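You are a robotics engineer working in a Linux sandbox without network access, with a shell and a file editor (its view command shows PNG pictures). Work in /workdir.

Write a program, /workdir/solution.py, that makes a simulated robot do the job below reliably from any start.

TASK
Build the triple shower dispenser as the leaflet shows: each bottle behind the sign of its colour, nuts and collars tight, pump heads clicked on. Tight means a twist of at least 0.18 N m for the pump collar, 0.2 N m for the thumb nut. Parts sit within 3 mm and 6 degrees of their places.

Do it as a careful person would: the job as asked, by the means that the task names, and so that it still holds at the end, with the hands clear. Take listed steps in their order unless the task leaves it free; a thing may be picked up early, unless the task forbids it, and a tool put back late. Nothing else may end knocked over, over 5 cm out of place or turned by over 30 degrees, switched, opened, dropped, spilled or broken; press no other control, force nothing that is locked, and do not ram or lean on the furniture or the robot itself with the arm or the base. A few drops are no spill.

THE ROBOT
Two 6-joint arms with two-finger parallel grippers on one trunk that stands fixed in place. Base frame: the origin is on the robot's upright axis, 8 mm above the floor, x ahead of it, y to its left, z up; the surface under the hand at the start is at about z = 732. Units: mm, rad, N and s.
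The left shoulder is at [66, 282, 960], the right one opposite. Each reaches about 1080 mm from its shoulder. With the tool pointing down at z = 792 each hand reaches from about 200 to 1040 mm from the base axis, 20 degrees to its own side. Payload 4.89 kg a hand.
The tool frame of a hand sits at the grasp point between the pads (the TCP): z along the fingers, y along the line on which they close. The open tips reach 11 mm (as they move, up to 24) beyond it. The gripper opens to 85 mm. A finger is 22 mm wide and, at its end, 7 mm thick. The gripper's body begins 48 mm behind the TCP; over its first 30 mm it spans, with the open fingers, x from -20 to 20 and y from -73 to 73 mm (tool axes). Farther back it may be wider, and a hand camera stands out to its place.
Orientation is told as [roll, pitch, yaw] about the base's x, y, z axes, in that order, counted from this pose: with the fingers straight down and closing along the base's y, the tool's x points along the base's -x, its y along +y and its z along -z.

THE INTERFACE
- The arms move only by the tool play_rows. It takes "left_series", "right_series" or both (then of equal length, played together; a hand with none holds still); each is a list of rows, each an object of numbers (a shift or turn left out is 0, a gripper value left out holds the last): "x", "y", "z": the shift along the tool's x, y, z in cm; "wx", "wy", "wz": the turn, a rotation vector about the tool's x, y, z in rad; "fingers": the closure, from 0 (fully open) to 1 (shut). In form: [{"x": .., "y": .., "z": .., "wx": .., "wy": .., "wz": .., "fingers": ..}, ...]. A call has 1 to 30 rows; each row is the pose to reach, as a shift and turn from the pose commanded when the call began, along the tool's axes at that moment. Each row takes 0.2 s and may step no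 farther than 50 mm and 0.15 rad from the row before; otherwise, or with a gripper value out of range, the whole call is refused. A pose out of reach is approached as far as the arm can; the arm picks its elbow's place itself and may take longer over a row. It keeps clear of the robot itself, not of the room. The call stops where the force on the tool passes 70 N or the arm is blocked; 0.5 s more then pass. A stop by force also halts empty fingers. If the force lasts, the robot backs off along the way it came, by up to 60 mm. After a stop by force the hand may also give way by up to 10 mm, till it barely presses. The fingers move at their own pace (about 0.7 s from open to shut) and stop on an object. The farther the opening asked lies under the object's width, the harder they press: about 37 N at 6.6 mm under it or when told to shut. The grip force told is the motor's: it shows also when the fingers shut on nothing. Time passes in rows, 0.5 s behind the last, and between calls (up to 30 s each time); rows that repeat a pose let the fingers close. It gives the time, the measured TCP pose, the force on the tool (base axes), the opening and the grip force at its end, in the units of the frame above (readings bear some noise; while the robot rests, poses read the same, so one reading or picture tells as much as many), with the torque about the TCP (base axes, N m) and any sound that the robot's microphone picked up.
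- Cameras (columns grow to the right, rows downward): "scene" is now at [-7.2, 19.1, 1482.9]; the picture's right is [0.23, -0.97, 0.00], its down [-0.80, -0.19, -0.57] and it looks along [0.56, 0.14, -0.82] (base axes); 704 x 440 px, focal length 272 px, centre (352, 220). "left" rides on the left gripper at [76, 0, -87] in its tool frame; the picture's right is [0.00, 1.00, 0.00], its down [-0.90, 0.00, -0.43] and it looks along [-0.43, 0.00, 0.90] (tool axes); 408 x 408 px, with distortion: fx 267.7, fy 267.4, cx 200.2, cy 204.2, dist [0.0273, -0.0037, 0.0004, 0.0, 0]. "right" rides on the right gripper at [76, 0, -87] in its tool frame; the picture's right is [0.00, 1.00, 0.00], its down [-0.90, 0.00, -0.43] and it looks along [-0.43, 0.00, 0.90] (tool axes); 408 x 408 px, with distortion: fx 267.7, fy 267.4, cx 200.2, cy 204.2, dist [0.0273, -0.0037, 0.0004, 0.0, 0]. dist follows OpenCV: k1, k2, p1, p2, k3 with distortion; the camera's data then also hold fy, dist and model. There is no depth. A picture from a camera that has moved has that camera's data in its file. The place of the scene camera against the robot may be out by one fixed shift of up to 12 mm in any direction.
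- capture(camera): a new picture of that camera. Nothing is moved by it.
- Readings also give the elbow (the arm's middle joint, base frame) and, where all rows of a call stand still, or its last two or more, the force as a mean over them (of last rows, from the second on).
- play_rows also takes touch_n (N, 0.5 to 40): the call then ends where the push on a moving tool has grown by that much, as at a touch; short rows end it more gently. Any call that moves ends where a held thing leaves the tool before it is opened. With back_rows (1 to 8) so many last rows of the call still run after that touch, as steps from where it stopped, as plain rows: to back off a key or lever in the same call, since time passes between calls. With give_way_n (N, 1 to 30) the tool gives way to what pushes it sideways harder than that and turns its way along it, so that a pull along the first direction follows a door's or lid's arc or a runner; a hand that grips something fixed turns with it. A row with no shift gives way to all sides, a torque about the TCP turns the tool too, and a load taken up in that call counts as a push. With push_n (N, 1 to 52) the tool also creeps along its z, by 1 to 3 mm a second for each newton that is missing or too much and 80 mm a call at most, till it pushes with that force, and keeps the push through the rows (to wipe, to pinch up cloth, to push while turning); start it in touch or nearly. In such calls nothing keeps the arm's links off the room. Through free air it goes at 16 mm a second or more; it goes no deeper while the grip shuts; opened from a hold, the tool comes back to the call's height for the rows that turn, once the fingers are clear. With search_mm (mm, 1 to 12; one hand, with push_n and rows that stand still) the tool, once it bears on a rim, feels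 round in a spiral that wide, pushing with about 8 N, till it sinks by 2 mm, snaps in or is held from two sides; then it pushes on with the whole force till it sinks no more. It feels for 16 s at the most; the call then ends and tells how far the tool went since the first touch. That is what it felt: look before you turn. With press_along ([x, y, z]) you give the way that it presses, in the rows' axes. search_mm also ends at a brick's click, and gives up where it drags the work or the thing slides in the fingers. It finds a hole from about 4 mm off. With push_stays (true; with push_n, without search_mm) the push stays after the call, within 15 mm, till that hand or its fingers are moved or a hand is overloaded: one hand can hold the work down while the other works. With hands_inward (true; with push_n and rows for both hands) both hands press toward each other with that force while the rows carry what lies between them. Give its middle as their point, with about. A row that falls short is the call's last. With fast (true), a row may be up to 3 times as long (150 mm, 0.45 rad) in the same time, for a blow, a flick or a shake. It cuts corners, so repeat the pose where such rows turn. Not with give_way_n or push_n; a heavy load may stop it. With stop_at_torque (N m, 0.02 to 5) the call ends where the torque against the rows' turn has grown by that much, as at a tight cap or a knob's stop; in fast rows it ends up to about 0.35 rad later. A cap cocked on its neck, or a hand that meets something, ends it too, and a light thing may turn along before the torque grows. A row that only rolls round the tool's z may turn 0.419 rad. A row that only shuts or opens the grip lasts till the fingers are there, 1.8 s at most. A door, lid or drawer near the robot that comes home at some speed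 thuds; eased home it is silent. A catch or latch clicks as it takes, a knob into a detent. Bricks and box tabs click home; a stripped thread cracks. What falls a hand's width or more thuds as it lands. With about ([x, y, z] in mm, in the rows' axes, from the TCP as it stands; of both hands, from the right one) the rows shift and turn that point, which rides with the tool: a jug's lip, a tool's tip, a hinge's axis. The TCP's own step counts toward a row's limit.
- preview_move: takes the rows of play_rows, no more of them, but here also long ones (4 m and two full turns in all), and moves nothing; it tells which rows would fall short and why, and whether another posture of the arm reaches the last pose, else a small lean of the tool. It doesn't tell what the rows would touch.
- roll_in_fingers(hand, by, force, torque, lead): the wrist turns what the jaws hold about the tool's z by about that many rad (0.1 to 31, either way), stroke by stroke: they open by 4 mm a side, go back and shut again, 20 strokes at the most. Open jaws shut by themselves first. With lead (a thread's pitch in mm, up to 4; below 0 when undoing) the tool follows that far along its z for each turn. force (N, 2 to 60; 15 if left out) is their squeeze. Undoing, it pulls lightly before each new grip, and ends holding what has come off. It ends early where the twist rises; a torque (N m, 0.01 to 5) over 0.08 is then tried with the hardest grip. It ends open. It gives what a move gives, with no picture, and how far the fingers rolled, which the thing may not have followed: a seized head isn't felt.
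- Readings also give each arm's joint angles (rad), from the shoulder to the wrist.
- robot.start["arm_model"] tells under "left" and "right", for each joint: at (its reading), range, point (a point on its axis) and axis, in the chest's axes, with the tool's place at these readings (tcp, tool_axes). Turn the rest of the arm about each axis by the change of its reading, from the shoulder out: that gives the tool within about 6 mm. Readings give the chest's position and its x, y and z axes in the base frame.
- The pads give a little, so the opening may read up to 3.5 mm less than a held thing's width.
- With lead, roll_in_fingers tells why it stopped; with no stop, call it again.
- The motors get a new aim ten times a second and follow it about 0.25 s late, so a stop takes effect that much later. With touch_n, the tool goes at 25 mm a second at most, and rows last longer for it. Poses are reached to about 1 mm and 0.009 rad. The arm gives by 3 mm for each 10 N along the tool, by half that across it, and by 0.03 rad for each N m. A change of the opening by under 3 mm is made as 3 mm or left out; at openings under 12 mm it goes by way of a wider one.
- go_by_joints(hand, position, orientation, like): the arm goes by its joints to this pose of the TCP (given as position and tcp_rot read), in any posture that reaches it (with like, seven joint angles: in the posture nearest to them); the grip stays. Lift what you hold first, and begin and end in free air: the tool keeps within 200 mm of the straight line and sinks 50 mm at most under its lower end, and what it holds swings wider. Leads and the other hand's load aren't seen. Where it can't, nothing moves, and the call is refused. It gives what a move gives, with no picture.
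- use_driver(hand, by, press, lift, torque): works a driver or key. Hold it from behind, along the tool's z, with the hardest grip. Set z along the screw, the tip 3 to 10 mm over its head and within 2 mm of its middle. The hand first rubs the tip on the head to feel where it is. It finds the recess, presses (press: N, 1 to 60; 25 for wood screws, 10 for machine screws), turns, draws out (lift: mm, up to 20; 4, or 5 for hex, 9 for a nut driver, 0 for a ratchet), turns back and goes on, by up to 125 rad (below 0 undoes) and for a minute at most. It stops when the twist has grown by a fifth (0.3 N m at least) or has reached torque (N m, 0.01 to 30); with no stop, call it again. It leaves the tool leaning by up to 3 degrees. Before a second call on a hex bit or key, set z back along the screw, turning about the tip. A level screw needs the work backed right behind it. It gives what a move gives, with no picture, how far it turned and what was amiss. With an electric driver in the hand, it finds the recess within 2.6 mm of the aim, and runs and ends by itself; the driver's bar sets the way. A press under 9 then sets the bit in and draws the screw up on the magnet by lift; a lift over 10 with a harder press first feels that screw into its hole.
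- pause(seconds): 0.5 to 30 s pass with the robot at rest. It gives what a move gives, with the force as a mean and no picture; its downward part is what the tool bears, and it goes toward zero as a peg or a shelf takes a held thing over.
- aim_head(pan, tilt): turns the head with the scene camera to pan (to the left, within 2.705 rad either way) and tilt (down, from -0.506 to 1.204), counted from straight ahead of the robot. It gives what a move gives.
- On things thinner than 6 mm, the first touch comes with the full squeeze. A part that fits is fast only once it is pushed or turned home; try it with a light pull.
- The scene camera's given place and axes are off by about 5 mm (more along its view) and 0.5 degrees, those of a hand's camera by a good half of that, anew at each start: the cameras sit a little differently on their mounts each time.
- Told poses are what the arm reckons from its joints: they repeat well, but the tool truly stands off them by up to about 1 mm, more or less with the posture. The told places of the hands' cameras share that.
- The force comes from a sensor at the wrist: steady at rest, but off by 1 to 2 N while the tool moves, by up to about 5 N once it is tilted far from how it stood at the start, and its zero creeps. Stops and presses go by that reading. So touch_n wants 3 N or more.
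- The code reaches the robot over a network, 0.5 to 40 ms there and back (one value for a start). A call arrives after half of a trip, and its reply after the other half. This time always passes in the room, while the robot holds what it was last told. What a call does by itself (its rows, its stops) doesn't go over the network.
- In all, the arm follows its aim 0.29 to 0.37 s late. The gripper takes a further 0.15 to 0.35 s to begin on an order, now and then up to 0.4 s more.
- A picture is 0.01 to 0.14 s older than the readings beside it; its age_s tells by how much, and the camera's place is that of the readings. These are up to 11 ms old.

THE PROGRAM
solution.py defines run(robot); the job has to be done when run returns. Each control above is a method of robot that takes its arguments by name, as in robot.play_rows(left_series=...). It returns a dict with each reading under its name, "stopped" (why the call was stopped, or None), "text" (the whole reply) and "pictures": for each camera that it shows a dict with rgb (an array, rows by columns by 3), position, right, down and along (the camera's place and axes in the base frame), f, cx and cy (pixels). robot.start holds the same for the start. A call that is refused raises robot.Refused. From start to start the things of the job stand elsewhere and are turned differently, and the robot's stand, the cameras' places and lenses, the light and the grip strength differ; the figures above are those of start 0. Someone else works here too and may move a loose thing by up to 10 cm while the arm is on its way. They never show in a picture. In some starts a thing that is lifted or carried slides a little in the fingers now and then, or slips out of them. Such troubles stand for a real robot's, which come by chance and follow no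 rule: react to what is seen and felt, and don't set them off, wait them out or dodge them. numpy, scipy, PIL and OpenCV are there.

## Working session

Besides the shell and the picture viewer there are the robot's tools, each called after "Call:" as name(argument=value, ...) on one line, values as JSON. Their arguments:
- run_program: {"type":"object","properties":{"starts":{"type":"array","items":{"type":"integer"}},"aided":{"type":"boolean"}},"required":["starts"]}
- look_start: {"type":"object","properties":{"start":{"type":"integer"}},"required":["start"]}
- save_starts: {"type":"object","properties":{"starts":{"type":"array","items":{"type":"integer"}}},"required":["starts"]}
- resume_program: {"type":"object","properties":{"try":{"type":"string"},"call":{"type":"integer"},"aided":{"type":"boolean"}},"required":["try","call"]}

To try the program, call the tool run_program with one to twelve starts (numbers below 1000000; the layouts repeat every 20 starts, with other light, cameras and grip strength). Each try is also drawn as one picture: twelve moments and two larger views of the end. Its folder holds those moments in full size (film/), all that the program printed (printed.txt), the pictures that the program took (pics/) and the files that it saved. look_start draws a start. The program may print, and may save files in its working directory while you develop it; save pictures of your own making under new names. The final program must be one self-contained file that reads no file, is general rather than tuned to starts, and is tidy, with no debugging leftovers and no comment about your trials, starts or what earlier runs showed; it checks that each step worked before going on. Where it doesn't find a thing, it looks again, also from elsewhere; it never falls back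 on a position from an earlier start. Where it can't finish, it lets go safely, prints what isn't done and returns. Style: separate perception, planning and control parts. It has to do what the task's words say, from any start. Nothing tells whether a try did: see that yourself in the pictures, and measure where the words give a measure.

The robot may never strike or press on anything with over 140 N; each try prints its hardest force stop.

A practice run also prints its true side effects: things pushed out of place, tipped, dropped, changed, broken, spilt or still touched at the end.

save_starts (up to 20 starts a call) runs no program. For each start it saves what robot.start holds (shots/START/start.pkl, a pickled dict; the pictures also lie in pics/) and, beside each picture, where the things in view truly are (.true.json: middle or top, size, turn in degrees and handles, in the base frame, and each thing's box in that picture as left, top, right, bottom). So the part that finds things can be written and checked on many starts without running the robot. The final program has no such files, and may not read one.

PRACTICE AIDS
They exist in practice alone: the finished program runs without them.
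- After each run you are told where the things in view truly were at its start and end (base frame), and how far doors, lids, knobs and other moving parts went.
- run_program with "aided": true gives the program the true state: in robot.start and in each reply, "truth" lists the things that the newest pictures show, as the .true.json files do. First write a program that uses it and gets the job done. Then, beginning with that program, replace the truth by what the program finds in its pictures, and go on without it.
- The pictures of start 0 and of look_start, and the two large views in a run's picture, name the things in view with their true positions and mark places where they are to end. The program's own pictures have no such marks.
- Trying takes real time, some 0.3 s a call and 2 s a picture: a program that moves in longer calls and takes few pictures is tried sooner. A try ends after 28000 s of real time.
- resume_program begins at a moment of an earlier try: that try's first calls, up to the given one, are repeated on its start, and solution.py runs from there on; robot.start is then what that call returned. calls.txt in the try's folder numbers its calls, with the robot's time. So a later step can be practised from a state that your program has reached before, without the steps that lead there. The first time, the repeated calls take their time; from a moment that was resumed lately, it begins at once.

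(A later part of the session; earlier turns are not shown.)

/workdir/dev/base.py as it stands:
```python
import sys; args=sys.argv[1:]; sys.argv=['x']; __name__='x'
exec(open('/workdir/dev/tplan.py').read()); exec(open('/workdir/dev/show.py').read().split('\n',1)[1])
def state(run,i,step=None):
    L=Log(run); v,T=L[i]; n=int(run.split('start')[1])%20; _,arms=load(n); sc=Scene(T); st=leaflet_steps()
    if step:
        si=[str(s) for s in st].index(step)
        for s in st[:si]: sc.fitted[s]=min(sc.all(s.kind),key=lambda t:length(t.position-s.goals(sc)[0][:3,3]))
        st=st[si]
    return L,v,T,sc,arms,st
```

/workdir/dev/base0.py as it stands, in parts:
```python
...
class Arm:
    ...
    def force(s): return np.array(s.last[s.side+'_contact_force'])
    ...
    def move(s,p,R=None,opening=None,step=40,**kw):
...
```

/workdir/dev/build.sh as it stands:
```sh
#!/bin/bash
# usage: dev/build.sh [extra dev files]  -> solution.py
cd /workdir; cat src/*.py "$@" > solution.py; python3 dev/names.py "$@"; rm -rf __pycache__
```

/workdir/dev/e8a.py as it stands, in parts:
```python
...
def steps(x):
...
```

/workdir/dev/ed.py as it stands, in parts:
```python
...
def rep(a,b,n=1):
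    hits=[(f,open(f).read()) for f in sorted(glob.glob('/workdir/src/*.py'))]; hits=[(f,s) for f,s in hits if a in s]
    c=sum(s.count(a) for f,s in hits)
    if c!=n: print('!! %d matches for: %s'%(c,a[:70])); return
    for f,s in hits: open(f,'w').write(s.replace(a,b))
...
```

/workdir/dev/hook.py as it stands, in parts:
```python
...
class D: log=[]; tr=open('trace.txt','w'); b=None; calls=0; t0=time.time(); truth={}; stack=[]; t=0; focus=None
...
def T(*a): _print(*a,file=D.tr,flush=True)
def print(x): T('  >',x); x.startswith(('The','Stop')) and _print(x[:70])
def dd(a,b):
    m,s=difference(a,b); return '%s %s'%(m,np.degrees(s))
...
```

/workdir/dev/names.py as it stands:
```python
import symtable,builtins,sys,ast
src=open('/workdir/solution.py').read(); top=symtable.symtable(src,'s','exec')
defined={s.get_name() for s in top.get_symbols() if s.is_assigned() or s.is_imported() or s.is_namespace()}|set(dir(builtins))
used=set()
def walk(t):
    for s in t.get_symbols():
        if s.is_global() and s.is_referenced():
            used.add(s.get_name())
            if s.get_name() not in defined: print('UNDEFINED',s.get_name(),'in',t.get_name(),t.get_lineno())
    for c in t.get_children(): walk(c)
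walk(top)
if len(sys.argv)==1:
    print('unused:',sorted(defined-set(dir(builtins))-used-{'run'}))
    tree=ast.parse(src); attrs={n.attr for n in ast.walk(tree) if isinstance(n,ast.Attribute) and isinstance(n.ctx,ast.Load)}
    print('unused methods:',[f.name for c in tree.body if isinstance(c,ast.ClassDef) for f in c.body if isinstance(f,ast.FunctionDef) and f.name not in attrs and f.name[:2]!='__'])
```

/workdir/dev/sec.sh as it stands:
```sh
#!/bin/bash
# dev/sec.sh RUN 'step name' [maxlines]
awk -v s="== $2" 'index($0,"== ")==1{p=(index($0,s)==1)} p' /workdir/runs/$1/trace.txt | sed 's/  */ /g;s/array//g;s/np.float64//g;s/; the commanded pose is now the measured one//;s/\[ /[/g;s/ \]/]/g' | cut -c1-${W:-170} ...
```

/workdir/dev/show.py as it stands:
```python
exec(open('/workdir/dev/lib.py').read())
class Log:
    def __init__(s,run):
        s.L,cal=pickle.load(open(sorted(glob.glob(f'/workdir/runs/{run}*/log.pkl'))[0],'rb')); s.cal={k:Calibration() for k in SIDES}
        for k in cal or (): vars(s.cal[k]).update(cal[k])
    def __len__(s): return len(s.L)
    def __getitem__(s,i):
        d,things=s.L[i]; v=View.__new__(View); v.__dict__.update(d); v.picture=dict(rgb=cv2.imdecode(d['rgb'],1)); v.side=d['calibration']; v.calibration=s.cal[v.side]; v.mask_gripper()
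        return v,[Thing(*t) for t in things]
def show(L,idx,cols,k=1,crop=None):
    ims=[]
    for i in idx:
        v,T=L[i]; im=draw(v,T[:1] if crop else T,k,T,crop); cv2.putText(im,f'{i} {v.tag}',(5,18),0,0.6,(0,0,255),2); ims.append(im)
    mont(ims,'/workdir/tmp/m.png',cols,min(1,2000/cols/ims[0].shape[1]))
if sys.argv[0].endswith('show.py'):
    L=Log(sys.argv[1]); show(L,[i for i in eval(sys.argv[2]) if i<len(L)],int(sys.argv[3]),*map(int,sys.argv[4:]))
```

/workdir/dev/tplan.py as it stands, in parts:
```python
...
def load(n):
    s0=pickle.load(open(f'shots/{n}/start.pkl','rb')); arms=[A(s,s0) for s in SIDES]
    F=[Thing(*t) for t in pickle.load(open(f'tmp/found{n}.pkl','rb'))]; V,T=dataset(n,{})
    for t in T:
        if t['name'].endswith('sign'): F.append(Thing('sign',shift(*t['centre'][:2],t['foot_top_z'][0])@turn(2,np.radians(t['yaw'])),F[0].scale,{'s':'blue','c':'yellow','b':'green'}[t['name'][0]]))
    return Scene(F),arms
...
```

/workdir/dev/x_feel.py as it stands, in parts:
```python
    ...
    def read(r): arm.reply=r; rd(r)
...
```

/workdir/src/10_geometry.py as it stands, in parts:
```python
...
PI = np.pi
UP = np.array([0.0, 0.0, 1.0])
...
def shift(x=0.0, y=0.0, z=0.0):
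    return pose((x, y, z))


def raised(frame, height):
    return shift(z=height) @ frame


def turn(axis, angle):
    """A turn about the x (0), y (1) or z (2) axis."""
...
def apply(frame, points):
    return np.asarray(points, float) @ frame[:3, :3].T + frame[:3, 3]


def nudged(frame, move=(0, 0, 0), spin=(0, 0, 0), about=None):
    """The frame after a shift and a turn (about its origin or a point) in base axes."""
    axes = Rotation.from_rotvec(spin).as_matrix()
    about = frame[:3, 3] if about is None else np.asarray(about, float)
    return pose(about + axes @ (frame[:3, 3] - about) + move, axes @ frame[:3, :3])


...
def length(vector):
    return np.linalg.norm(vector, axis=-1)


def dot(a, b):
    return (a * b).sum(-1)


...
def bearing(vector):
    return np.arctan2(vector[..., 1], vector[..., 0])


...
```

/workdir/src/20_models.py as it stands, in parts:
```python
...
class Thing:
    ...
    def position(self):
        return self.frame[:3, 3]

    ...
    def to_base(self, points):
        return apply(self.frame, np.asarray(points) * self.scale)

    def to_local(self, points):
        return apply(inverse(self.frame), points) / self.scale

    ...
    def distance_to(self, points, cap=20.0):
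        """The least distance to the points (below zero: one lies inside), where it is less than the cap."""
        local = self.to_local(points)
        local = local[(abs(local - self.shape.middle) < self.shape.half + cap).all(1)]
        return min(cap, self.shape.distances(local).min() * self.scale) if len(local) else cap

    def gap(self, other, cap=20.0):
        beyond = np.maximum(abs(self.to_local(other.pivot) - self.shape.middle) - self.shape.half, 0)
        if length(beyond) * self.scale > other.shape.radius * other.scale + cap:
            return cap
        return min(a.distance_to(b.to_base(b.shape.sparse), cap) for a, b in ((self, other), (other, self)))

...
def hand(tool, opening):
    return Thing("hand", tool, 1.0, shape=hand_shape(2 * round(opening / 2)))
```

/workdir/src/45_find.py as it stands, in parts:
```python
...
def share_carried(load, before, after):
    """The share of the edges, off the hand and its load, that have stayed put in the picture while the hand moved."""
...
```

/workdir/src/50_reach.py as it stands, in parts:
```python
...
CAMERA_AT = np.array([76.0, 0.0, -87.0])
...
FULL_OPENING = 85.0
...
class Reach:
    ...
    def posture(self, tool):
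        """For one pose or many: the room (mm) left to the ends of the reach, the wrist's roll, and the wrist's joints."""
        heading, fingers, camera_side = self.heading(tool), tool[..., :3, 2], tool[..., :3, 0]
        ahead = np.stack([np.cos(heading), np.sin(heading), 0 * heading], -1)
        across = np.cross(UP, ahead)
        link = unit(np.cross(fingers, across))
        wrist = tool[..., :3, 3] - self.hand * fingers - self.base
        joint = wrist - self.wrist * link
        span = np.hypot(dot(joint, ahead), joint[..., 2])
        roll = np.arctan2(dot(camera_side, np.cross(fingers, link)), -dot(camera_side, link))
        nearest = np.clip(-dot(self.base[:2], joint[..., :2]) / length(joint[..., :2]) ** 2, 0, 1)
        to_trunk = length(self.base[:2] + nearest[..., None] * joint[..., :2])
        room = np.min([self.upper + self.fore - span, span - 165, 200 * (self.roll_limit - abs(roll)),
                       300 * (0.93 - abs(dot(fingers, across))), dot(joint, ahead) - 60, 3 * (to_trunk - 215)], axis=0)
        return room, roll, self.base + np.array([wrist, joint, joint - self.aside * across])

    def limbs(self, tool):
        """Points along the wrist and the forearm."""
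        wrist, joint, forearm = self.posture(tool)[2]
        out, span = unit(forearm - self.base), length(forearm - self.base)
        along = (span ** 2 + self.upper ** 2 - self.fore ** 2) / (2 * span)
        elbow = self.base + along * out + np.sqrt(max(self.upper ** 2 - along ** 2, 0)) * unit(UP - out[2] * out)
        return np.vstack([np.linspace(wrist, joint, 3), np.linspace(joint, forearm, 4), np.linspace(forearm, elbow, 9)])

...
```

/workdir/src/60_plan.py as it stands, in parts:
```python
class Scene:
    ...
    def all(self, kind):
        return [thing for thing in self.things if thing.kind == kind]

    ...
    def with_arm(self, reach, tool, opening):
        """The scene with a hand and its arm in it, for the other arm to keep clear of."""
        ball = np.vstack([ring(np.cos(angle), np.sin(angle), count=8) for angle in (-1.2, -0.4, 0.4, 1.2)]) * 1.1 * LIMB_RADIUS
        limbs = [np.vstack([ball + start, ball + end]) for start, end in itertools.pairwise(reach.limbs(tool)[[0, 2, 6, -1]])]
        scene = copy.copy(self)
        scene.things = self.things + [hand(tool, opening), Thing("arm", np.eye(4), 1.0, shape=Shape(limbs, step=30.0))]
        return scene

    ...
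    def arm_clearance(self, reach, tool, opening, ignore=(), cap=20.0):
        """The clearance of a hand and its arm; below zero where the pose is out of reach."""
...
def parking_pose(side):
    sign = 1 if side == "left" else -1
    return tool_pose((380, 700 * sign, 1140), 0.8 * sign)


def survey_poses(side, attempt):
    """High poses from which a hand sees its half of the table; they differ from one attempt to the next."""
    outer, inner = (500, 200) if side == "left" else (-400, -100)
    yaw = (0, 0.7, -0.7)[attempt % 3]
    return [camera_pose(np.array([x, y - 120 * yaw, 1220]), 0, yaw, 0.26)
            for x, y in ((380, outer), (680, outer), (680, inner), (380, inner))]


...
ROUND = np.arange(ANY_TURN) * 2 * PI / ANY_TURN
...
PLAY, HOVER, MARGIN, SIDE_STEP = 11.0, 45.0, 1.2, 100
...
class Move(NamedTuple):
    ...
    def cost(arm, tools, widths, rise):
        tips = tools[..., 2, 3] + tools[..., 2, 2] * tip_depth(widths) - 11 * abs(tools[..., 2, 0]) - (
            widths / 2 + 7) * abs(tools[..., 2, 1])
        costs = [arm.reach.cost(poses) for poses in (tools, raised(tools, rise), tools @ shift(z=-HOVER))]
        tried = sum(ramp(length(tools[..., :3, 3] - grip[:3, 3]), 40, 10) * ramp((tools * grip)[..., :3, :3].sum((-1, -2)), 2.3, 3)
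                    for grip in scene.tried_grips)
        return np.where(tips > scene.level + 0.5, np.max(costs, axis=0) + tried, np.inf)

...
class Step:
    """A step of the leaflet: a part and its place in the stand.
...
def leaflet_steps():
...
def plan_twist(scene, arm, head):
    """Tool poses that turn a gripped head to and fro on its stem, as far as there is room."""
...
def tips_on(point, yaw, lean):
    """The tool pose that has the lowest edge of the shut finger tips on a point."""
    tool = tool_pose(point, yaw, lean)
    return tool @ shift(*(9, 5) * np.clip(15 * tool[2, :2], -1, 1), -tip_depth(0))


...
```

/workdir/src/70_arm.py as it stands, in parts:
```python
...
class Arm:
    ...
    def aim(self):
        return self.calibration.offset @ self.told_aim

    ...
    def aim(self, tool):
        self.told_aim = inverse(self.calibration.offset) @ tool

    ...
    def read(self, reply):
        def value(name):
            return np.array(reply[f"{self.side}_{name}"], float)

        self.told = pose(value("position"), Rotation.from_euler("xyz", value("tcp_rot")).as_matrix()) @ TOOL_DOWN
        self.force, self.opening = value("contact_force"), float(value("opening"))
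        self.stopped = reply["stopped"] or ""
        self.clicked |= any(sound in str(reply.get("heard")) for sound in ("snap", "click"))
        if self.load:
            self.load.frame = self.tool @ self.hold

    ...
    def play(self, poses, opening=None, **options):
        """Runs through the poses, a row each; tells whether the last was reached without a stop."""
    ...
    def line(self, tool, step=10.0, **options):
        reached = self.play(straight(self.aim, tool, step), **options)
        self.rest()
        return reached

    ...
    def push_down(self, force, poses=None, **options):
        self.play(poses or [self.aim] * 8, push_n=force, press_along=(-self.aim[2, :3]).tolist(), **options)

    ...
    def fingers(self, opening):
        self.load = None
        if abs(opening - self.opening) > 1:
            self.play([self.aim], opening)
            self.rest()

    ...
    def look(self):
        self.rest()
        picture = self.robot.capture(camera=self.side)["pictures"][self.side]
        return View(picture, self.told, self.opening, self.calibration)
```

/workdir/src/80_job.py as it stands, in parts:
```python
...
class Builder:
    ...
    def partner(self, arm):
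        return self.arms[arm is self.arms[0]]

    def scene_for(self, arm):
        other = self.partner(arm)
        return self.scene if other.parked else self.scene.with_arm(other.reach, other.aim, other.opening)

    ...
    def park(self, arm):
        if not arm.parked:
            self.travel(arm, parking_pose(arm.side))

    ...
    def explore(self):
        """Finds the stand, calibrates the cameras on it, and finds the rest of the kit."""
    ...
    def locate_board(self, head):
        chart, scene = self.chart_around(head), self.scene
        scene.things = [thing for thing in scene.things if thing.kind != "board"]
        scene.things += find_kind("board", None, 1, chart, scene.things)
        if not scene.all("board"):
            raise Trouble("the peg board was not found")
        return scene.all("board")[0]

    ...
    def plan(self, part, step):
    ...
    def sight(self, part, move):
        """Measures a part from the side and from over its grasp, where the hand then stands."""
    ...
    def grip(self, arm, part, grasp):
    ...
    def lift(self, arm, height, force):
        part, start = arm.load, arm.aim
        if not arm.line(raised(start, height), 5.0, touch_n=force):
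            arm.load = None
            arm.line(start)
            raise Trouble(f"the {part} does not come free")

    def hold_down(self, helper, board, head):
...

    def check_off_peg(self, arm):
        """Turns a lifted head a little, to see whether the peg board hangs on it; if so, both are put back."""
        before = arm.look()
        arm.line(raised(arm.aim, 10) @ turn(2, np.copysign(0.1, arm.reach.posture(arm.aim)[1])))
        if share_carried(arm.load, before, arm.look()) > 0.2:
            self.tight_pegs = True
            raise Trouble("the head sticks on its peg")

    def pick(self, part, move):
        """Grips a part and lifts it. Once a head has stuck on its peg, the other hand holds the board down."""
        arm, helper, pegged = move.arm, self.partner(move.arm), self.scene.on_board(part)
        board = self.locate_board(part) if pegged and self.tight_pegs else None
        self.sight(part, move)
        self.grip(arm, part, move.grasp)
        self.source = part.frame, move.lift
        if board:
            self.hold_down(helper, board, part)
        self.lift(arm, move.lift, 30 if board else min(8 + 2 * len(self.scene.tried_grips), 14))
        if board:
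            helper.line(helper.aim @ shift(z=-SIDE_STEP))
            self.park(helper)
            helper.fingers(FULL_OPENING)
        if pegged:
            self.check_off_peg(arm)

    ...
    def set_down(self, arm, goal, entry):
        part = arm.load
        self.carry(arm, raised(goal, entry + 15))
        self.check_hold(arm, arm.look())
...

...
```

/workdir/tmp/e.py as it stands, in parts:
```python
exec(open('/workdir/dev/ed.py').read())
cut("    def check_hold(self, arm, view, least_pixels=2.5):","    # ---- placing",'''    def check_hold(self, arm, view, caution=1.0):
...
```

```bash
cd /workdir && cat > tmp/t3.py <<'E'
import pickle,numpy as np,cv2
rows=pickle.load(open('/workdir/tmp/rows.pkl','rb'))
img=np.full((520,1500,3),255,np.uint8)
def P(k,x,y,bad): cv2.circle(img,(int(500*k+x),int(510-y)),3 if bad else 2,(0,0,255) if bad else (160,160,160),-1)
for b in (0,1):
  for k,L,room,s,tool,side in rows:
    if (k!='ok')!=b: continue
    w,j,f,e=L; base=np.array([60,420,960])
    P(0,j[0]+100,j[2]-760,b); P(1,np.hypot(*(f-base)[:2]),j[2]-760,b)
    P(2,np.hypot(*j[:2])-100,j[2]-760,b)
for k in range(3):
    for x in range(0,500,50): cv2.line(img,(500*k+x,0),(500*k+x,520),(230,200,200) if x else (0,0,0))
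for y in range(40,520,50): cv2.line(img,(0,510-y),(1500,510-y),(230,200,200))
cv2.imwrite('/workdir/tmp/m.png',img)
E
python3 tmp/t3.py
```

```text
(no output)
```

View /workdir/tmp/m.png

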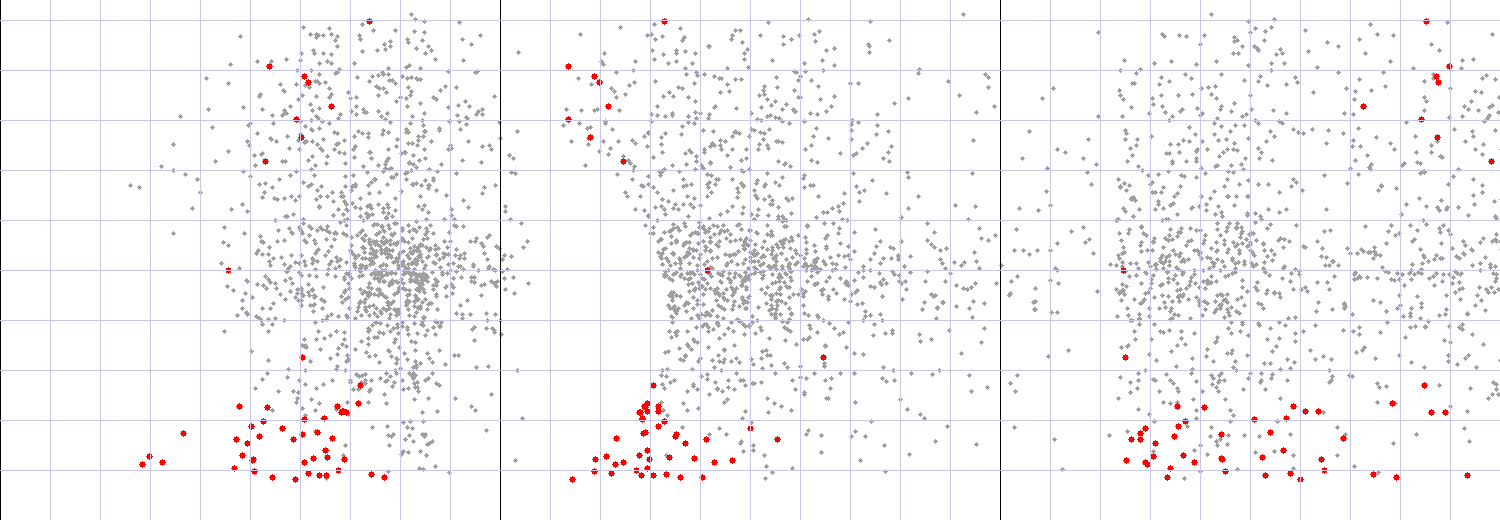

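```bash
cd /workdir && grep play_rows runs/043_start155/calls.txt | tr '\n' ' '; echo; python3 - <<'E'
import pickle,re
out=pickle.load(open('/workdir/runs/044_start155/reach.pkl','rb'))
print([t for *_,t in out if 'rows' in t or 'joint 3' in t][:2])
E
cat dev/ed.py; cat dev/tplan.py | head -60; cat dev/thold.py
```

```text
1 2.2 s play_rows 4 7.5 s play_rows 7 11.6 s play_rows 10 13.8 s play_rows 13 15.7 s play_rows 16 17.5 s play_rows 19 20.1 s play_rows 22 25.4 s play_rows 24 27.4 s play_rows 27 32.7 s play_rows 30 36.8 s play_rows 33 38.8 s play_rows 36 40.6 s play_rows 39 42.5 s play_rows 42 45.2 s play_rows 45 50.4 s play_rows 
['right hand would fall short: row 3, 4 (row 3: joint 3 at its end (1 is at the shoulder); short by 11.0 mm and 0.035 rad; no clear posture reaches the last pose from here)', 'right hand would fall short: row 1 (row 1: joint 3 at its end (1 is at the shoulder); short by 26.0 mm and 0.017 rad; another posture of the arm reaches the last pose)']
import glob
def rep(a,b,n=1):
    hits=[(f,open(f).read()) for f in sorted(glob.glob('/workdir/src/*.py'))]; hits=[(f,s) for f,s in hits if a in s]
    c=sum(s.count(a) for f,s in hits)
    if c!=n: print('!! %d matches for: %s'%(c,a[:70])); return
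    for f,s in hits: open(f,'w').write(s.replace(a,b))
def cut(a,z,b):
    "replace from a up to (not including) z; z=None: to the file's end"
    hits=[(f,open(f).read()) for f in sorted(glob.glob('/workdir/src/*.py'))]; hits=[(f,s) for f,s in hits if a in s]
    if sum(s.count(a) for f,s in hits)!=1: print('!! matches for:',a[:70]); return
    f,s=hits[0]; i=s.index(a); j=len(s) if z is None else s.index(z,i+len(a)); open(f,'w').write(s[:i]+b+s[j:])
exec(open('/workdir/dev/lib.py').read())
class A:
    def __init__(s,side,s0): s.side=side; s.reach=Reach(s0['arm_model'][side],np.array(s0['chest position']))
def load(n):
    s0=pickle.load(open(f'shots/{n}/start.pkl','rb')); arms=[A(s,s0) for s in SIDES]
    F=[Thing(*t) for t in pickle.load(open(f'tmp/found{n}.pkl','rb'))]; V,T=dataset(n,{})
    for t in T:
        if t['name'].endswith('sign'): F.append(Thing('sign',shift(*t['centre'][:2],t['foot_top_z'][0])@turn(2,np.radians(t['yaw'])),F[0].scale,{'s':'blue','c':'yellow','b':'green'}[t['name'][0]]))
    return Scene(F),arms
if __name__=='__main__':
  for n in map(int,sys.argv[1:]):
    sc,arms=load(n); t0=time.time(); o=''
    if 'plan_pull' in globals():
        r=plan_pull(sc,arms)
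        if r: o+='stand %s %s %.0f '%(r.arm.side[0],difference(sc.stand.frame,r.goal)[0][:2].round(),np.degrees(difference(sc.stand.frame,r.goal)[1][2])); sc.move_stand(r.goal)
    for st in leaflet_steps():
        p=sc.loose(st.kind,st.colour)[0]; m=plan_fitting(sc,arms,p,p.frame,st); o+=' '+st.kind[0]
        if not m:
            m=plan_route(sc,arms,p,st); o+='~'
            if m: p.frame=m.goal; m=plan_fitting(sc,arms,p,p.frame,st)
        if m:
            a=raised(p.frame@m.grasp.frame,m.lift); ok=plan_path(sc,m.arm.reach,a,raised(m.goal@m.grasp.frame,m.descent+15),m.grasp.width,(setattr(p,'frame',raised(p.frame,m.lift)),p)[1])
            tl=np.degrees(np.arccos(-m.grasp.frame[2,2].clip(-1,1))); o+=m.arm.side[0].upper()+('%.0f'%tl if tl>1 else '')+('c%g'%m.grasp.cost if m.grasp.cost else '')+('' if ok else '!path')
        else: o+='XX'
        p.frame=m.goal if m else st.goals(sc)[0]; sc.fitted[st]=p
    print(n,o,'t%.0f'%(time.time()-t0),flush=True)
exec(open('/workdir/dev/base.py').read())
import glob,os
for d in sorted(sum((glob.glob(f'/workdir/runs/{p}*') for p in args),[])):
    r=os.path.basename(d); L=Log(r); o=[]; _,arms=load(int(r.split('start')[1])%20); t0=time.time()
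    i=next((i for i in range(2,len(L)) if L.L[i][0]['tag']=='sight' and L.L[i][1][0][0]=='head'),None)
    if i is None: continue
    sc=Scene(L[i][1]); b=sc.all('board')[0]
    for p in sorted(sc.all('head'),key=lambda p:p.position[1]):
        if not sc.on_board(p): continue
        s='%.0f:'%b.to_local(p.position)[0]
        for k,w in itertools.product((1,0),ALONG):
            a,h=arms[k],arms[1-k]; tool=p.place(z=19.5)@turn(2,w)@TOOL_DOWN@shift(z=9-tip_depth(23))
            if a.reach.room(tool)<6: s+=' x'; continue
            s2=sc.with_arm(a.reach,tool,23); t=plan_hold_down(s2,h.reach,b,p)
            if t is None: s+=' -'; continue
            hv=t@shift(z=-SIDE_STEP); p1=plan_path(s2,h.reach,parking_pose(h.side),hv,0); p2=plan_path(sc.with_arm(a.reach,raised(tool,30),23),h.reach,hv,parking_pose(h.side),0)
            s+=' %s%.0f/c%.0f%s'%(a.side[0],b.to_local(apply(t,24*UP))[0],min(sc.with_arm(a.reach,raised(tool,z),23).arm_clearance(h.reach,t,0,[b]) for z in (0,15,30)),'in!'*(p1 is None)+'out!'*(p2 is None))
        o.append(s)
    print(r[9:],' | '.join(o),'%.0fs'%(time.time()-t0),flush=True)
```

```bash
cd /workdir && (python3 dev/tplan.py $(seq 0 19) > tmp/plan_before.txt 2>&1 &) ; sleep 15; python3 - <<'E'
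exec(open('/workdir/dev/ed.py').read())
rep('''        room = np.min([self.upper + self.fore - span, span - 165, 200 * (self.roll_limit - abs(roll)),
                       300 * (0.93 - abs(dot(fingers, across))), dot(joint, ahead) - 60, 3 * (to_trunk - 215)], axis=0)
''','''        to_shoulder_beam = np.maximum(joint[..., 0] - 230, joint[..., 2] + 80)
        room = np.min([self.upper + self.fore - span, span - 165, 200 * (self.roll_limit - abs(roll)), to_shoulder_beam,
                       300 * (0.93 - abs(dot(fingers, across))), dot(joint, ahead) - 110, 3 * (to_trunk - 220)], axis=0)
''')
rep('''        self.stopped = reply["stopped"] or ""
''','''        self.stopped = reply["stopped"] or ("out of reach" if "out of reach" in reply["text"] else "")
''')
E
cat > tmp/t4.py <<'E'
exec(open('/workdir/dev/base.py').read())
rows=pickle.load(open('/workdir/tmp/rows.pkl','rb')); _,arms=load(15); R={a.side:a.reach for a in arms}
print(sum(k=='ok' and R[s].room(t)<3 for k,L,_,_,t,s in rows),[(L[:3].round().tolist(),sh,R[s].room(t).round()) for k,L,_,sh,t,s in rows if k!='ok' and R[s].room(t)>=3])
for a in arms: print([a.reach.room(t).round() for k in range(3) for t in survey_poses(a.side,k)],a.reach.room(parking_pose(a.side)))
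s0=pickle.load(open('shots/0/start.pkl','rb')); print(s0.keys())
E
python3 tmp/t4.py; python3 dev/tplan.py $(seq 0 19) > tmp/plan_after.txt 2>&1; sleep 5; diff <(sed 's/ t[0-9]*$//' tmp/plan_before.txt) <(sed 's/ t[0-9]*$//' tmp/plan_after.txt); wc -l tmp/plan_*.txt
```

```text
98 [([[324.0, 512.0, 1189.0], [270.0, 452.0, 1248.0], [170.0, 542.0, 1248.0]], 4.0, np.float64(55.0)), ([[273.0, 33.0, 889.0], [202.0, 100.0, 912.0], [295.0, 197.0, 912.0]], 106.0, np.float64(10.0)), ([[320.0, 529.0, 917.0], [260.0, 455.0, 885.0], [156.0, 539.0, 885.0]], 4.0, np.float64(5.0)), ([[153.0, 630.0, 1031.0], [166.0, 568.0, 1109.0], [35.0, 540.0, 1109.0]], 62.0, np.float64(13.0)), ([[204.0, 118.0, 1004.0], [129.0, 183.0, 1000.0], [217.0, 284.0, 1000.0]], 12.0, np.float64(12.0))]
[np.float64(201.0), np.float64(73.0), np.float64(49.0), np.float64(249.0), np.float64(173.0), np.float64(95.0), np.float64(68.0), np.float64(234.0), np.float64(179.0), np.float64(97.0), np.float64(75.0), np.float64(218.0)] 193.70517308391368
[np.float64(194.0), np.float64(76.0), np.float64(19.0), np.float64(230.0), np.float64(166.0), np.float64(101.0), np.float64(45.0), np.float64(251.0), np.float64(169.0), np.float64(98.0), np.float64(36.0), np.float64(229.0)] 193.59357500724622
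dict_keys(['stopped', 'text', 't', 'left_position', 'left_tcp_rot', 'left_contact_force', 'left_torque', 'left_opening', 'left_finger_force', 'left_joint angles', 'left_elbow', 'right_position', 'right_tcp_rot', 'right_contact_force', 'right_torque', 'right_opening', 'right_finger_force', 'right_joint angles', 'right_elbow', 'chest position', 'chest axes', 'head pan, tilt', 'pictures', 'arm_model'])
19c19
< 18  tL sLc0.6 sL45c3.6 sL15c1.25 bL bL bL bL nL nR iR iR iR cR cR cR hR hR hR
---
> 18  tL sLc0.6 s~Lc0.6 sL15c1.25 bL bL bL bL nL nR iR iR iR cR cR cR hR hR hR
  20 tmp/plan_after.txt
  20 tmp/plan_before.txt
  40 total
```

```bash
cd /workdir && W=150 dev/sec.sh 038_start158 'yellow sign' 14; cat > tmp/t5.py <<'E'
exec(open('/workdir/dev/base.py').read())
import glob,os
# poses really reached in earlier runs that the new model rejects
for d in sorted(glob.glob('/workdir/runs/03[08]_*')):
    r=os.path.basename(d); L=Log(r); _,arms=load(int(r.split('start')[1])%20); R={a.side:a.reach for a in arms}
    for i,(v,_) in enumerate(L.L):
        re_=R[v['calibration']]; t=v['told_tool']
        if re_.room(t)<6: print(r,i,v['tag'],re_.room(t).round(),re_.limbs(t)[[0,2,6]].round().tolist())
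E
python3 tmp/t5.py
```

```text
== yellow sign view 33 call 144 t 242 real 340
 search yellow sign [('0.89', ([305.9, 396.1, 4.9]), 0)]
 pick left at [305.9 396.1 4.9] up 0 cost 3.6 tilt 45 lift 30 
 sight [0. 0.4 -0.1] [0. 0. 0.2] like 0.87 0.90
 ~ t276.9 stopped in row 9 (left hand): the force on the tool passed its limit at 102 N (the readings are from after the stop); th | heard open 63.2 [
 !! the fingers met something on the way to the yellow sign in grip [view 38 call 165]
 > yellow sign: the fingers met something on the way to the yellow sign
 stand 0.80 [-0.3 -0.7 0.] [0. 0. -0.]
 search yellow sign [('0.87', ([306. , 396.4, 4.8]), 0)]
 pick left at [306. 396.4 4.8] up 0 cost 3.6 tilt 45 lift 30 
 sight [-0.1 0.2 -0.5] [0. 0. 0.2] like 0.87 0.90
 held 52.8/52.5 t350.1
 stand 0.77 [-0.4 0.2 0.] [0. 0. 0.]
 lower [0.4 -0.1 -2.1] [-0.1 0.2 -0.1] [1.4 0.8 0.2]
030_start120 20 find -24.0 [[288.0, 437.0, 1173.0], [212.0, 373.0, 1173.0], [125.0, 475.0, 1173.0]]
030_start120 21 sight -6.0 [[304.0, 438.0, 1123.0], [224.0, 377.0, 1123.0], [143.0, 483.0, 1123.0]]
030_start130 47 find 3.0 [[302.0, 350.0, 1169.0], [206.0, 322.0, 1169.0], [169.0, 451.0, 1169.0]]
030_start145 29 find 1.0 [[287.0, 315.0, 1174.0], [188.0, 302.0, 1174.0], [170.0, 435.0, 1174.0]]
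030_start145 38 find -2.0 [[297.0, 350.0, 1174.0], [201.0, 322.0, 1173.0], [163.0, 450.0, 1173.0]]
030_start145 39 sight -24.0 [[283.0, 367.0, 1124.0], [191.0, 329.0, 1124.0], [140.0, 453.0, 1124.0]]
030_start145 47 find -4.0 [[293.0, 341.0, 1174.0], [196.0, 316.0, 1174.0], [163.0, 446.0, 1174.0]]
038_start147 29 find -13.0 [[298.0, 418.0, 1184.0], [215.0, 362.0, 1183.0], [140.0, 474.0, 1183.0]]
038_start147 38 find -13.0 [[296.0, 453.0, 1184.0], [222.0, 386.0, 1183.0], [131.0, 485.0, 1183.0]]
038_start147 47 find -17.0 [[293.0, 445.0, 1184.0], [218.0, 379.0, 1183.0], [130.0, 481.0, 1183.0]]
038_start155 225 sight -29.0 [[251.0, -127.0, 935.0], [207.0, -157.0, 851.0], [282.0, -268.0, 851.0]]
038_start155 356 verify 6.0 [[240.0, -72.0, 972.0], [185.0, -123.0, 906.0], [276.0, -221.0, 906.0]]
038_start158 33 find -2.0 [[304.0, 382.0, 1166.0], [213.0, 341.0, 1167.0], [159.0, 464.0, 1167.0]]
038_start158 35 find -24.0 [[258.0, 305.0, 1166.0], [158.0, 295.0, 1166.0], [145.0, 428.0, 1166.0]]
038_start158 36 sight 3.0 [[306.0, 371.0, 1116.0], [213.0, 335.0, 1116.0], [165.0, 460.0, 1116.0]]
038_start158 41 find 1.0 [[310.0, 427.0, 1120.0], [227.0, 371.0, 1121.0], [152.0, 482.0, 1121.0]]
038_start158 42 find -5.0 [[299.0, 368.0, 1121.0], [205.0, 332.0, 1121.0], [158.0, 457.0, 1121.0]]
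038_start158 44 sight 3.0 [[306.0, 371.0, 1116.0], [213.0, 335.0, 1116.0], [165.0, 460.0, 1116.0]]
038_start158 50 find -4.0 [[302.0, 380.0, 1167.0], [211.0, 340.0, 1167.0], [157.0, 462.0, 1167.0]]
038_start158 52 find -25.0 [[255.0, 301.0, 1167.0], [155.0, 293.0, 1166.0], [144.0, 427.0, 1166.0]]
038_start158 53 sight -10.0 [[282.0, 325.0, 1117.0], [183.0, 307.0, 1117.0], [159.0, 438.0, 1117.0]]
```

```bash
cd /workdir && python3 - <<'E'
exec(open('/workdir/dev/ed.py').read())
rep("dot(joint, ahead) - 110, 3 * (to_trunk - 220)","dot(joint, ahead) - 60, 3 * (to_trunk - 217)")
rep('''        if board:
            self.hold_down(helper, board, part)
        self.lift(arm, move.lift, 30 if board else min(8 + 2 * len(self.scene.tried_grips), 14))
        if board:
            helper.line(helper.aim @ shift(z=-SIDE_STEP))
            self.park(helper)
            helper.fingers(FULL_OPENING)
''','''        if board:
            self.hold_down(helper, board, part)
            self.twist_off(arm, move.lift)
            helper.line(helper.aim @ shift(z=-SIDE_STEP))
            self.park(helper)
            helper.fingers(FULL_OPENING)
        else:
            self.lift(arm, move.lift, min(8 + 2 * len(self.scene.tried_grips), 14))
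''')
rep('''    def check_off_peg(self, arm):''','''    def twist_off(self, arm, height):
        """Draws a head up off its peg while twisting it to and fro."""
        clear = raised(arm.aim, height)
        for _ in range(12):
            arm.play(plan_twist(self.scene_for(arm), arm, arm.load), push_n=5, press_along=arm.aim[2, :3].tolist())
            if arm.aim[2, 3] > clear[2, 3]:
                return

    def check_off_peg(self, arm):''')
E
cat > dev/x_board.py <<'E'

def shot(arm,tag):
    D.stack.append(tag); v=arm.look(); D.stack.pop(); return v
def _run(robot):
    b=D.b=Builder(robot); steps=leaflet_steps(); b.explore(); sc=b.scene
    step=Step('head',steps[-3].place,13,8.3); seed=int(robot.start['pictures']['left']['rgb'].sum())
    for n,at in enumerate([(406,-339),(409,-280)]):
        part=min(sc.all('head'),key=lambda t:length(t.position[:2]-at)); board=b.locate_board(part)
        for k in range(4):
            try: move=b.plan(part,step); arm=move.arm; b.sight(part,move); break
            except Trouble: pass
        helper=b.partner(arm); b.grip(arm,part,move.grasp); start=arm.aim; f0=part.frame; p=part.position
        b.hold_down(helper,board,part); T('@ held',board.to_local(part.position),board.to_local(apply(helper.tool,24*UP)),helper.force,arm.force)
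        def twist(z0,z1,amp,per,N=24,**k):
            arm.play([nudged(start,(z0+(z1-z0)*i/N)*UP,amp*np.arcsin(np.sin(i*2*PI/per))/(PI/2)*UP,p) for i in range(1,N+1)],**k)
        for k in range(6):
            mode='FSP'[(k+seed)%3]; out=[]; z=0; f00=arm.force[2]
            for c in range(14):
                if mode=='P':
                    z=arm.aim[2,3]-start[2,3]; twist(z,z,.39,12,push_n=5,press_along=arm.aim[2,:3].tolist())
                elif mode=='S': twist(z,z+1.5,.39,12); z+=1.5
                else: twist(z,z+2.5,.4,4,fast=True); z+=2.5
                out.append('%.1f:%.0f'%(arm.tool[2,3]-start[2,3],arm.force[2]))
                if arm.tool[2,3]-start[2,3]>16: break
            arm.line(raised(start,22),5.); v=shot(arm,'lift'); arm.line(raised(start,26)@turn(2,.1)); w=shot(arm,'shift'); arm.line(raised(start,20)); shot(helper,'helper')
            T('@@',n,mode,*out,'| share %.2f'%share_carried(part,v,w),arm.force,helper.force,len(D.log))
            if k==5: break
            arm.line(start,3.,touch_n=4)
            if arm.aim[2,3]>start[2,3]+3: arm.push_down(8,search_mm=3); arm.line(raised(arm.aim,1))
            T('@ back',dd(start,arm.tool),arm.force)
            if arm.aim[2,3]>start[2,3]+4: arm.line(raised(start,25)); break
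        helper.line(helper.aim@shift(z=-SIDE_STEP)); b.park(helper); helper.fingers(FULL_OPENING)
        g=f0.copy(); g[:3,3]=(520,-400-70*n,sc.level); arm.line(raised(arm.aim,20)); b.set_down(arm,g,10)
E
dev/build.sh dev/hook.py dev/x_board.py
```

```text
(no output)
```

Call:
run_program(starts=[155,175], aided=true)

```text
start 155: the program ran to its end; ended at 366 s after 180 calls; force stops 0; side effects: disp head is still touched; picture: runs/045_start155/film.png
truly, at the start (base frame, mm): dispenser stand middle [502.0, 57.0, 790.0], turned -74.0 degrees; drip tray middle [725.0, 335.0, 742.0], turned -107.0 degrees; square bottle middle [553.0, 390.0, 787.0], turned -90.0 degrees; shampoo sign middle [405.0, 319.0, 751.0], turned -74.0 degrees; pump insert middle [562.0, -203.0, 803.0], turned -62.0 degrees; square bottle middle [474.0, 391.0, 787.0], turned -105.0 degrees; conditioner sign middle [370.0, 440.0, 751.0], turned -74.0 degrees; pump insert middle [587.0, -248.0, 803.0], turned -62.0 degrees; square bottle middle [534.0, 324.0, 787.0], turned -92.0 degrees; body wash sign middle [388.0, 379.0, 751.0], turned -74.0 degrees; pump insert middle [611.0, -293.0, 803.0], turned -62.0 degrees; locking bar middle [319.0, 79.0, 750.0], turned -86.0 degrees; pump collar middle [478.0, -129.0, 741.0], turned 108.0 degrees; pump head middle [406.0, -204.0, 753.0], turned 151.0 degrees; pump collar middle [472.0, -233.0, 741.0], turned -169.0 degrees; pump head middle [390.0, -280.0, 754.0], turned -93.0 degrees
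truly, at the end (base frame, mm): dispenser stand middle [502.0, 57.0, 790.0], turned -74.0 degrees; drip tray middle [725.0, 335.0, 742.0], turned -107.0 degrees; square bottle middle [553.0, 390.0, 787.0], turned -90.0 degrees; pump insert middle [562.0, -203.0, 803.0], turned -62.0 degrees; square bottle middle [474.0, 391.0, 787.0], turned -105.0 degrees; conditioner sign middle [370.0, 440.0, 751.0], turned -74.0 degrees; pump insert middle [587.0, -248.0, 803.0], turned -62.0 degrees; square bottle middle [534.0, 324.0, 787.0], turned -92.0 degrees; pump insert middle [611.0, -293.0, 803.0], turned -62.0 degrees; locking bar middle [319.0, 79.0, 750.0], turned -86.0 degrees; pump collar middle [478.0, -129.0, 741.0], turned 108.0 degrees; pump head middle [407.0, -202.0, 753.0], turned 150.0 degrees; pump collar middle [472.0, -233.0, 741.0], turned -169.0 degrees; pump head middle [391.0, -277.0, 753.0], turned -94.0 degrees; pump collar middle [486.0, -287.0, 741.0], turned 94.0 degrees; pump head middle [501.0, -399.0, 744.0], turned -93.0 degrees
Traceback (most recent call last):
  File "solution.py", line 2180, in run
    _run(R())
    ~~~~^^^^^
  File "solution.py", line 2197, in _run
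    b.hold_down(helper,board,part); T('@ held',board.to_local(part.position),board.to_local(apply(helper.tool,24*UP)),helper.force,arm.force)
    ~~~~~~~~~~~^^^^^^^^^^^^^^^^^^^
  File "solution.py", line 1829, in hold_down
    raise Trouble("there is no room to hold the peg board down")
<run_path>.Trouble: there is no room to hold the peg board down

start 175: the program ran to its end; ended at 178 s after 92 calls; force stops 0; side effects: disp head is still touched; picture: runs/045_start175/film.png
truly, at the start (base frame, mm): dispenser stand middle [502.0, 57.0, 790.0], turned -74.0 degrees; drip tray middle [725.0, 335.0, 742.0], turned -107.0 degrees; square bottle middle [553.0, 390.0, 787.0], turned -90.0 degrees; pump insert middle [562.0, -203.0, 803.0], turned -62.0 degrees; square bottle middle [474.0, 391.0, 787.0], turned -105.0 degrees; pump insert middle [587.0, -248.0, 803.0], turned -62.0 degrees; square bottle middle [534.0, 324.0, 787.0], turned -92.0 degrees; pump insert middle [611.0, -293.0, 803.0], turned -62.0 degrees; locking bar middle [319.0, 79.0, 750.0], turned -86.0 degrees; pump collar middle [478.0, -129.0, 741.0], turned 108.0 degrees; pump collar middle [486.0, -287.0, 741.0], turned 94.0 degrees; pump rest middle [587.0, -248.0, 783.0], turned -62.0 degrees; leaflet middle [791.0, -39.0, 872.0], turned -94.0 degrees; sign rest middle [388.0, 379.0, 739.0], turned -74.0 degrees; peg board middle [399.0, -280.0, 742.0], turned -93.0 degrees
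truly, at the end (base frame, mm): dispenser stand middle [502.0, 57.0, 790.0], turned -74.0 degrees; drip tray middle [725.0, 335.0, 742.0], turned -107.0 degrees; square bottle middle [553.0, 390.0, 787.0], turned -90.0 degrees; shampoo sign middle [405.0, 319.0, 751.0], turned -74.0 degrees; square bottle middle [474.0, 391.0, 787.0], turned -105.0 degrees; conditioner sign middle [370.0, 440.0, 751.0], turned -74.0 degrees; square bottle middle [534.0, 324.0, 787.0], turned -92.0 degrees; body wash sign middle [388.0, 379.0, 751.0], turned -74.0 degrees; locking bar middle [319.0, 79.0, 750.0], turned -86.0 degrees; pump collar middle [478.0, -129.0, 741.0], turned 108.0 degrees; pump collar middle [472.0, -233.0, 741.0], turned -169.0 degrees; pump head middle [390.0, -280.0, 753.0], turned -93.0 degrees; pump head middle [387.0, -339.0, 753.0], turned -94.0 degrees; thumb nut middle [342.0, -135.0, 740.0], turned -11.0 degrees; peg board middle [399.0, -280.0, 742.0], turned -93.0 degrees; pump rest middle [587.0, -248.0, 783.0], turned -62.0 degrees
Traceback (most recent call last):
  File "solution.py", line 2180, in run
    _run(R())
    ~~~~^^^^^
  File "solution.py", line 2197, in _run
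    b.hold_down(helper,board,part); T('@ held',board.to_local(part.position),board.to_local(apply(helper.tool,24*UP)),helper.force,arm.force)
    ~~~~~~~~~~~^^^^^^^^^^^^^^^^^^^
  File "solution.py", line 1829, in hold_down
    raise Trouble("there is no room to hold the peg board down")
<run_path>.Trouble: there is no room to hold the peg board down
```

```bash
cd /workdir && for r in runs/045_*; do echo $r; cut -c1-230 $r/trace.txt; done
```

```text
runs/045_start155
    search board [('0.54', array([ 401.7, -290.1,    0. ]), 0)]
    search board [('0.48', array([ 399.5, -284.8,    0. ]), 0)]
    search board [('0.60', array([ 398.4, -280.1,    0. ]), 0)]
  pick right at [ 405.7 -338.8    9.6] up 0 cost 0.0 tilt 0 lift 30 
    sight [-0.2 -0.6  0. ] [ 0.   0.  -0.2] like 0.87 0.88
    held 22.0/21.8 t181.2
    push (20,)  {'push_stays': True} [ 0.   0.1 -0.1] [-0.4 -0.  -0. ] [-2.9  3.  19.9]
@ held [58.8 10.7  9.6] [-22.8  -9.7  14.1] [-2.9  3.  19.9] [-0.2  0.   0.4]
@@ 0 S 1.3:-0 2.9:-0 4.3:-1 6.6:-0 7.4:-0 9.8:-0 10.8:-1 12.7:0 14.1:0 15.6:0 17.2:-1 | share 0.08 [-0.2 -0.2  0.6] [-2.8  2.7 20. ] 26
    ~ t280.6 stopped in row 8 (right hand): it sank and bears again, or is held from two sides; the commanded pose is now the measure | heard  open 22.0 [ 407.1 -343.1  782.8] [-0.3 -0.7  0.6]
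    push (8,)  {'search_mm': 3} [ 0.9 -3.1 -1.1] [ 0.8 -0.   0.1] [-0.3 -0.7  0.6]
@ back [ 1.1 -3.1  6.4] [ 0.7 -0.   0.1] [-0.4  0.4 -2.6]
    lower [-0.4 -0.3 -0.5] [ 0.1 -0.   0.1] [-1.3  0.2  0.4]
    search board [('0.41', array([ 401.6, -287.8,    0. ]), 0)]
    search board [('0.42', array([ 398.9, -282.4,    0. ]), 0)]
    search board [('0.37', array([ 398.4, -277.4,    0. ]), 0)]
  pick right at [ 409.2 -280.     9.6] up 0 cost 0.0 tilt 0 lift 30 
    sight [ 0.5  1.1 -0.2] [ 0.   0.  -0.9] like 0.87 0.88
    held 22.0/21.8 t365.8
Traceback (most recent call last):
  File "solution.py", line 2180, in run
    _run(R())
    ~~~~^^^^^
  File "solution.py", line 2197, in _run
    b.hold_down(helper,board,part); T('@ held',board.to_local(part.position),board.to_local(apply(helper.tool,24*UP)),helper.force,arm.force)
    ~~~~~~~~~~~^^^^^^^^^^^^^^^^^^^
  File "solution.py", line 1829, in hold_down
    raise Trouble("there is no room to hold the peg board down")
<run_path>.Trouble: there is no room to hold the peg board down

END t 366 real 431 calls 182
runs/045_start175
    search board [('0.55', array([ 403.6, -270.1,    0. ]), 0)]
    search board [('0.59', array([ 396.6, -285. ,    0. ]), 0)]
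    search board [('0.86', array([ 398.8, -280.3,    0. ]), 0)]
  pick right at [ 406.2 -340.6    8.4] up 0 cost 0.0 tilt 0 lift 30 
    sight [-0.3  0.8  2.1] [ 0.   0.  -0.3] like 0.90 0.90
    held 21.8/21.8 t178.2
Traceback (most recent call last):
  File "solution.py", line 2180, in run
    _run(R())
    ~~~~^^^^^
  File "solution.py", line 2197, in _run
    b.hold_down(helper,board,part); T('@ held',board.to_local(part.position),board.to_local(apply(helper.tool,24*UP)),helper.force,arm.force)
    ~~~~~~~~~~~^^^^^^^^^^^^^^^^^^^
  File "solution.py", line 1829, in hold_down
    raise Trouble("there is no room to hold the peg board down")
<run_path>.Trouble: there is no room to hold the peg board down

END t 178 real 146 calls 94
```

```bash
cd /workdir && cat > tmp/t6.py <<'E'
exec(open('/workdir/dev/base.py').read())
import collections
for run in ('045_start175','045_start155'):
    L,v,T,sc,arms,st=state(run,len(Log(run))-1); p=T[0]; b=sc.all('board')[0]; a,h=arms[1],arms[0]
    tool=v.tool@shift(z=HOVER); print(run,p.position,b.position,b.scale,np.degrees(bearing(b.frame[:3,0])),'cam',apply(tool,CAMERA_AT).round(),a.reach.limbs(tool)[[0,2,6,-1]].round().tolist())
    for w in (0,PI):
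      s2=sc.with_arm(a.reach,tool@turn(2,w),23); peg=b.to_local(p.position); C=collections.Counter(); best=[]
      for x, heading, tilt, side in itertools.product(range(-70, 71, 20), ROUND, (0.5, 0.7, 0.9, 1.1), ROUND[::6]):
        if abs(x - peg[0]) > 40:
            lean = tilt * np.array([np.sin(heading), -np.cos(heading), 0])
            t=tips_on(b.to_base((x, -np.copysign(10, peg[1]), 10)), heading + side, lean)
            if h.reach.cost(t)==np.inf: C['reach']+=1; continue
            g={}
            for back in range(0,101,20):
                u=t@shift(z=-back)
                for th in s2.things:
                    if th is b: continue
                    g['h-'+th.kind]=min(g.get('h-'+th.kind,99),hand(u,0).gap(th)); g['l-'+th.kind]=min(g.get('l-'+th.kind,99),th.distance_to(h.reach.limbs(u),85)-65)
            bad=tuple(sorted(k for k in g if g[k]<4)); C[bad]+=1
            if not bad: best.append((x,round(heading,1),tilt,round(side,1),[round(s2.arm_clearance(h.reach,raised(u,z),0)) for z in range(0,121,30)]))
      print(w,C.most_common(9),best[:8])
E
python3 tmp/t6.py
```

```text
045_start175 [ 406.16 -340.62  741.  ] [ 398.82 -280.3   732.57] 1.0 -93.31990361421613 cam [ 330. -335.  861.] [[406.0, -339.0, 1016.0], [307.0, -324.0, 1016.0], [286.0, -456.0, 1016.0], [137.0, -432.0, 1378.0]]
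0 [('reach', 1176), (('h-head',), 216), (('h-hand', 'h-head'), 101), (('h-arm', 'h-hand', 'h-head', 'l-arm', 'l-hand'), 82), (('h-head', 'l-stand'), 45), (('h-head', 'l-bar', 'l-stand', 'l-trestle'), 30), (('h-hand', 'h-head', 'l-arm'), 28), (('h-head', 'h-insert', 'h-rack', 'l-insert'), 20), (('h-collar', 'h-head', 'h-insert', 'h-rack', 'l-insert'), 16)] [(-30, np.float64(3.1), 0.7, np.float64(1.6), [13, 17, 20, 20, -100])]
3.141592653589793 [('reach', 1176), (('h-head',), 217), (('h-hand', 'h-head'), 100), (('h-arm', 'h-hand', 'h-head', 'l-arm', 'l-hand'), 82), (('h-head', 'l-stand'), 45), (('h-head', 'l-bar', 'l-stand', 'l-trestle'), 30), (('h-hand', 'h-head', 'l-arm'), 24), (('h-head', 'h-insert', 'h-rack', 'l-insert'), 20), (('h-hand', 'h-head', 'l-arm', 'l-hand'), 14)] [(-30, np.float64(3.1), 0.7, np.float64(1.6), [13, 17, 20, 20, -100])]
045_start155 [ 409.25 -280.01  742.96] [ 398.93 -282.4   733.37] 0.94 -94.4432450608657 cam [ 333. -276.  864.] [[410.0, -279.0, 1018.0], [310.0, -281.0, 1019.0], [312.0, -415.0, 1019.0], [150.0, -418.0, 1375.0]]
0 [('reach', 1004), (('h-hand', 'h-head'), 87), (('h-arm', 'h-hand', 'l-arm', 'l-hand'), 64), (('h-arm', 'h-hand', 'h-head', 'l-arm', 'l-hand'), 52), (('h-hand', 'h-head', 'l-arm', 'l-hand'), 30), (('h-head',), 27), (('h-hand', 'l-arm', 'l-hand'), 23), (('h-hand', 'h-head', 'h-insert', 'h-rack', 'l-insert'), 19), (('h-hand', 'h-head', 'l-arm'), 17)] []
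3.141592653589793 [('reach', 1004), (('h-hand', 'h-head'), 87), (('h-arm', 'h-hand', 'l-arm', 'l-hand'), 65), (('h-arm', 'h-hand', 'h-head', 'l-arm', 'l-hand'), 52), (('h-hand', 'h-head', 'l-arm', 'l-hand'), 29), (('h-head',), 27), (('h-hand', 'l-arm', 'l-hand'), 22), (('h-hand', 'h-head', 'l-arm'), 18), (('h-hand', 'h-head', 'h-insert', 'h-rack', 'l-insert'), 18)] []
```

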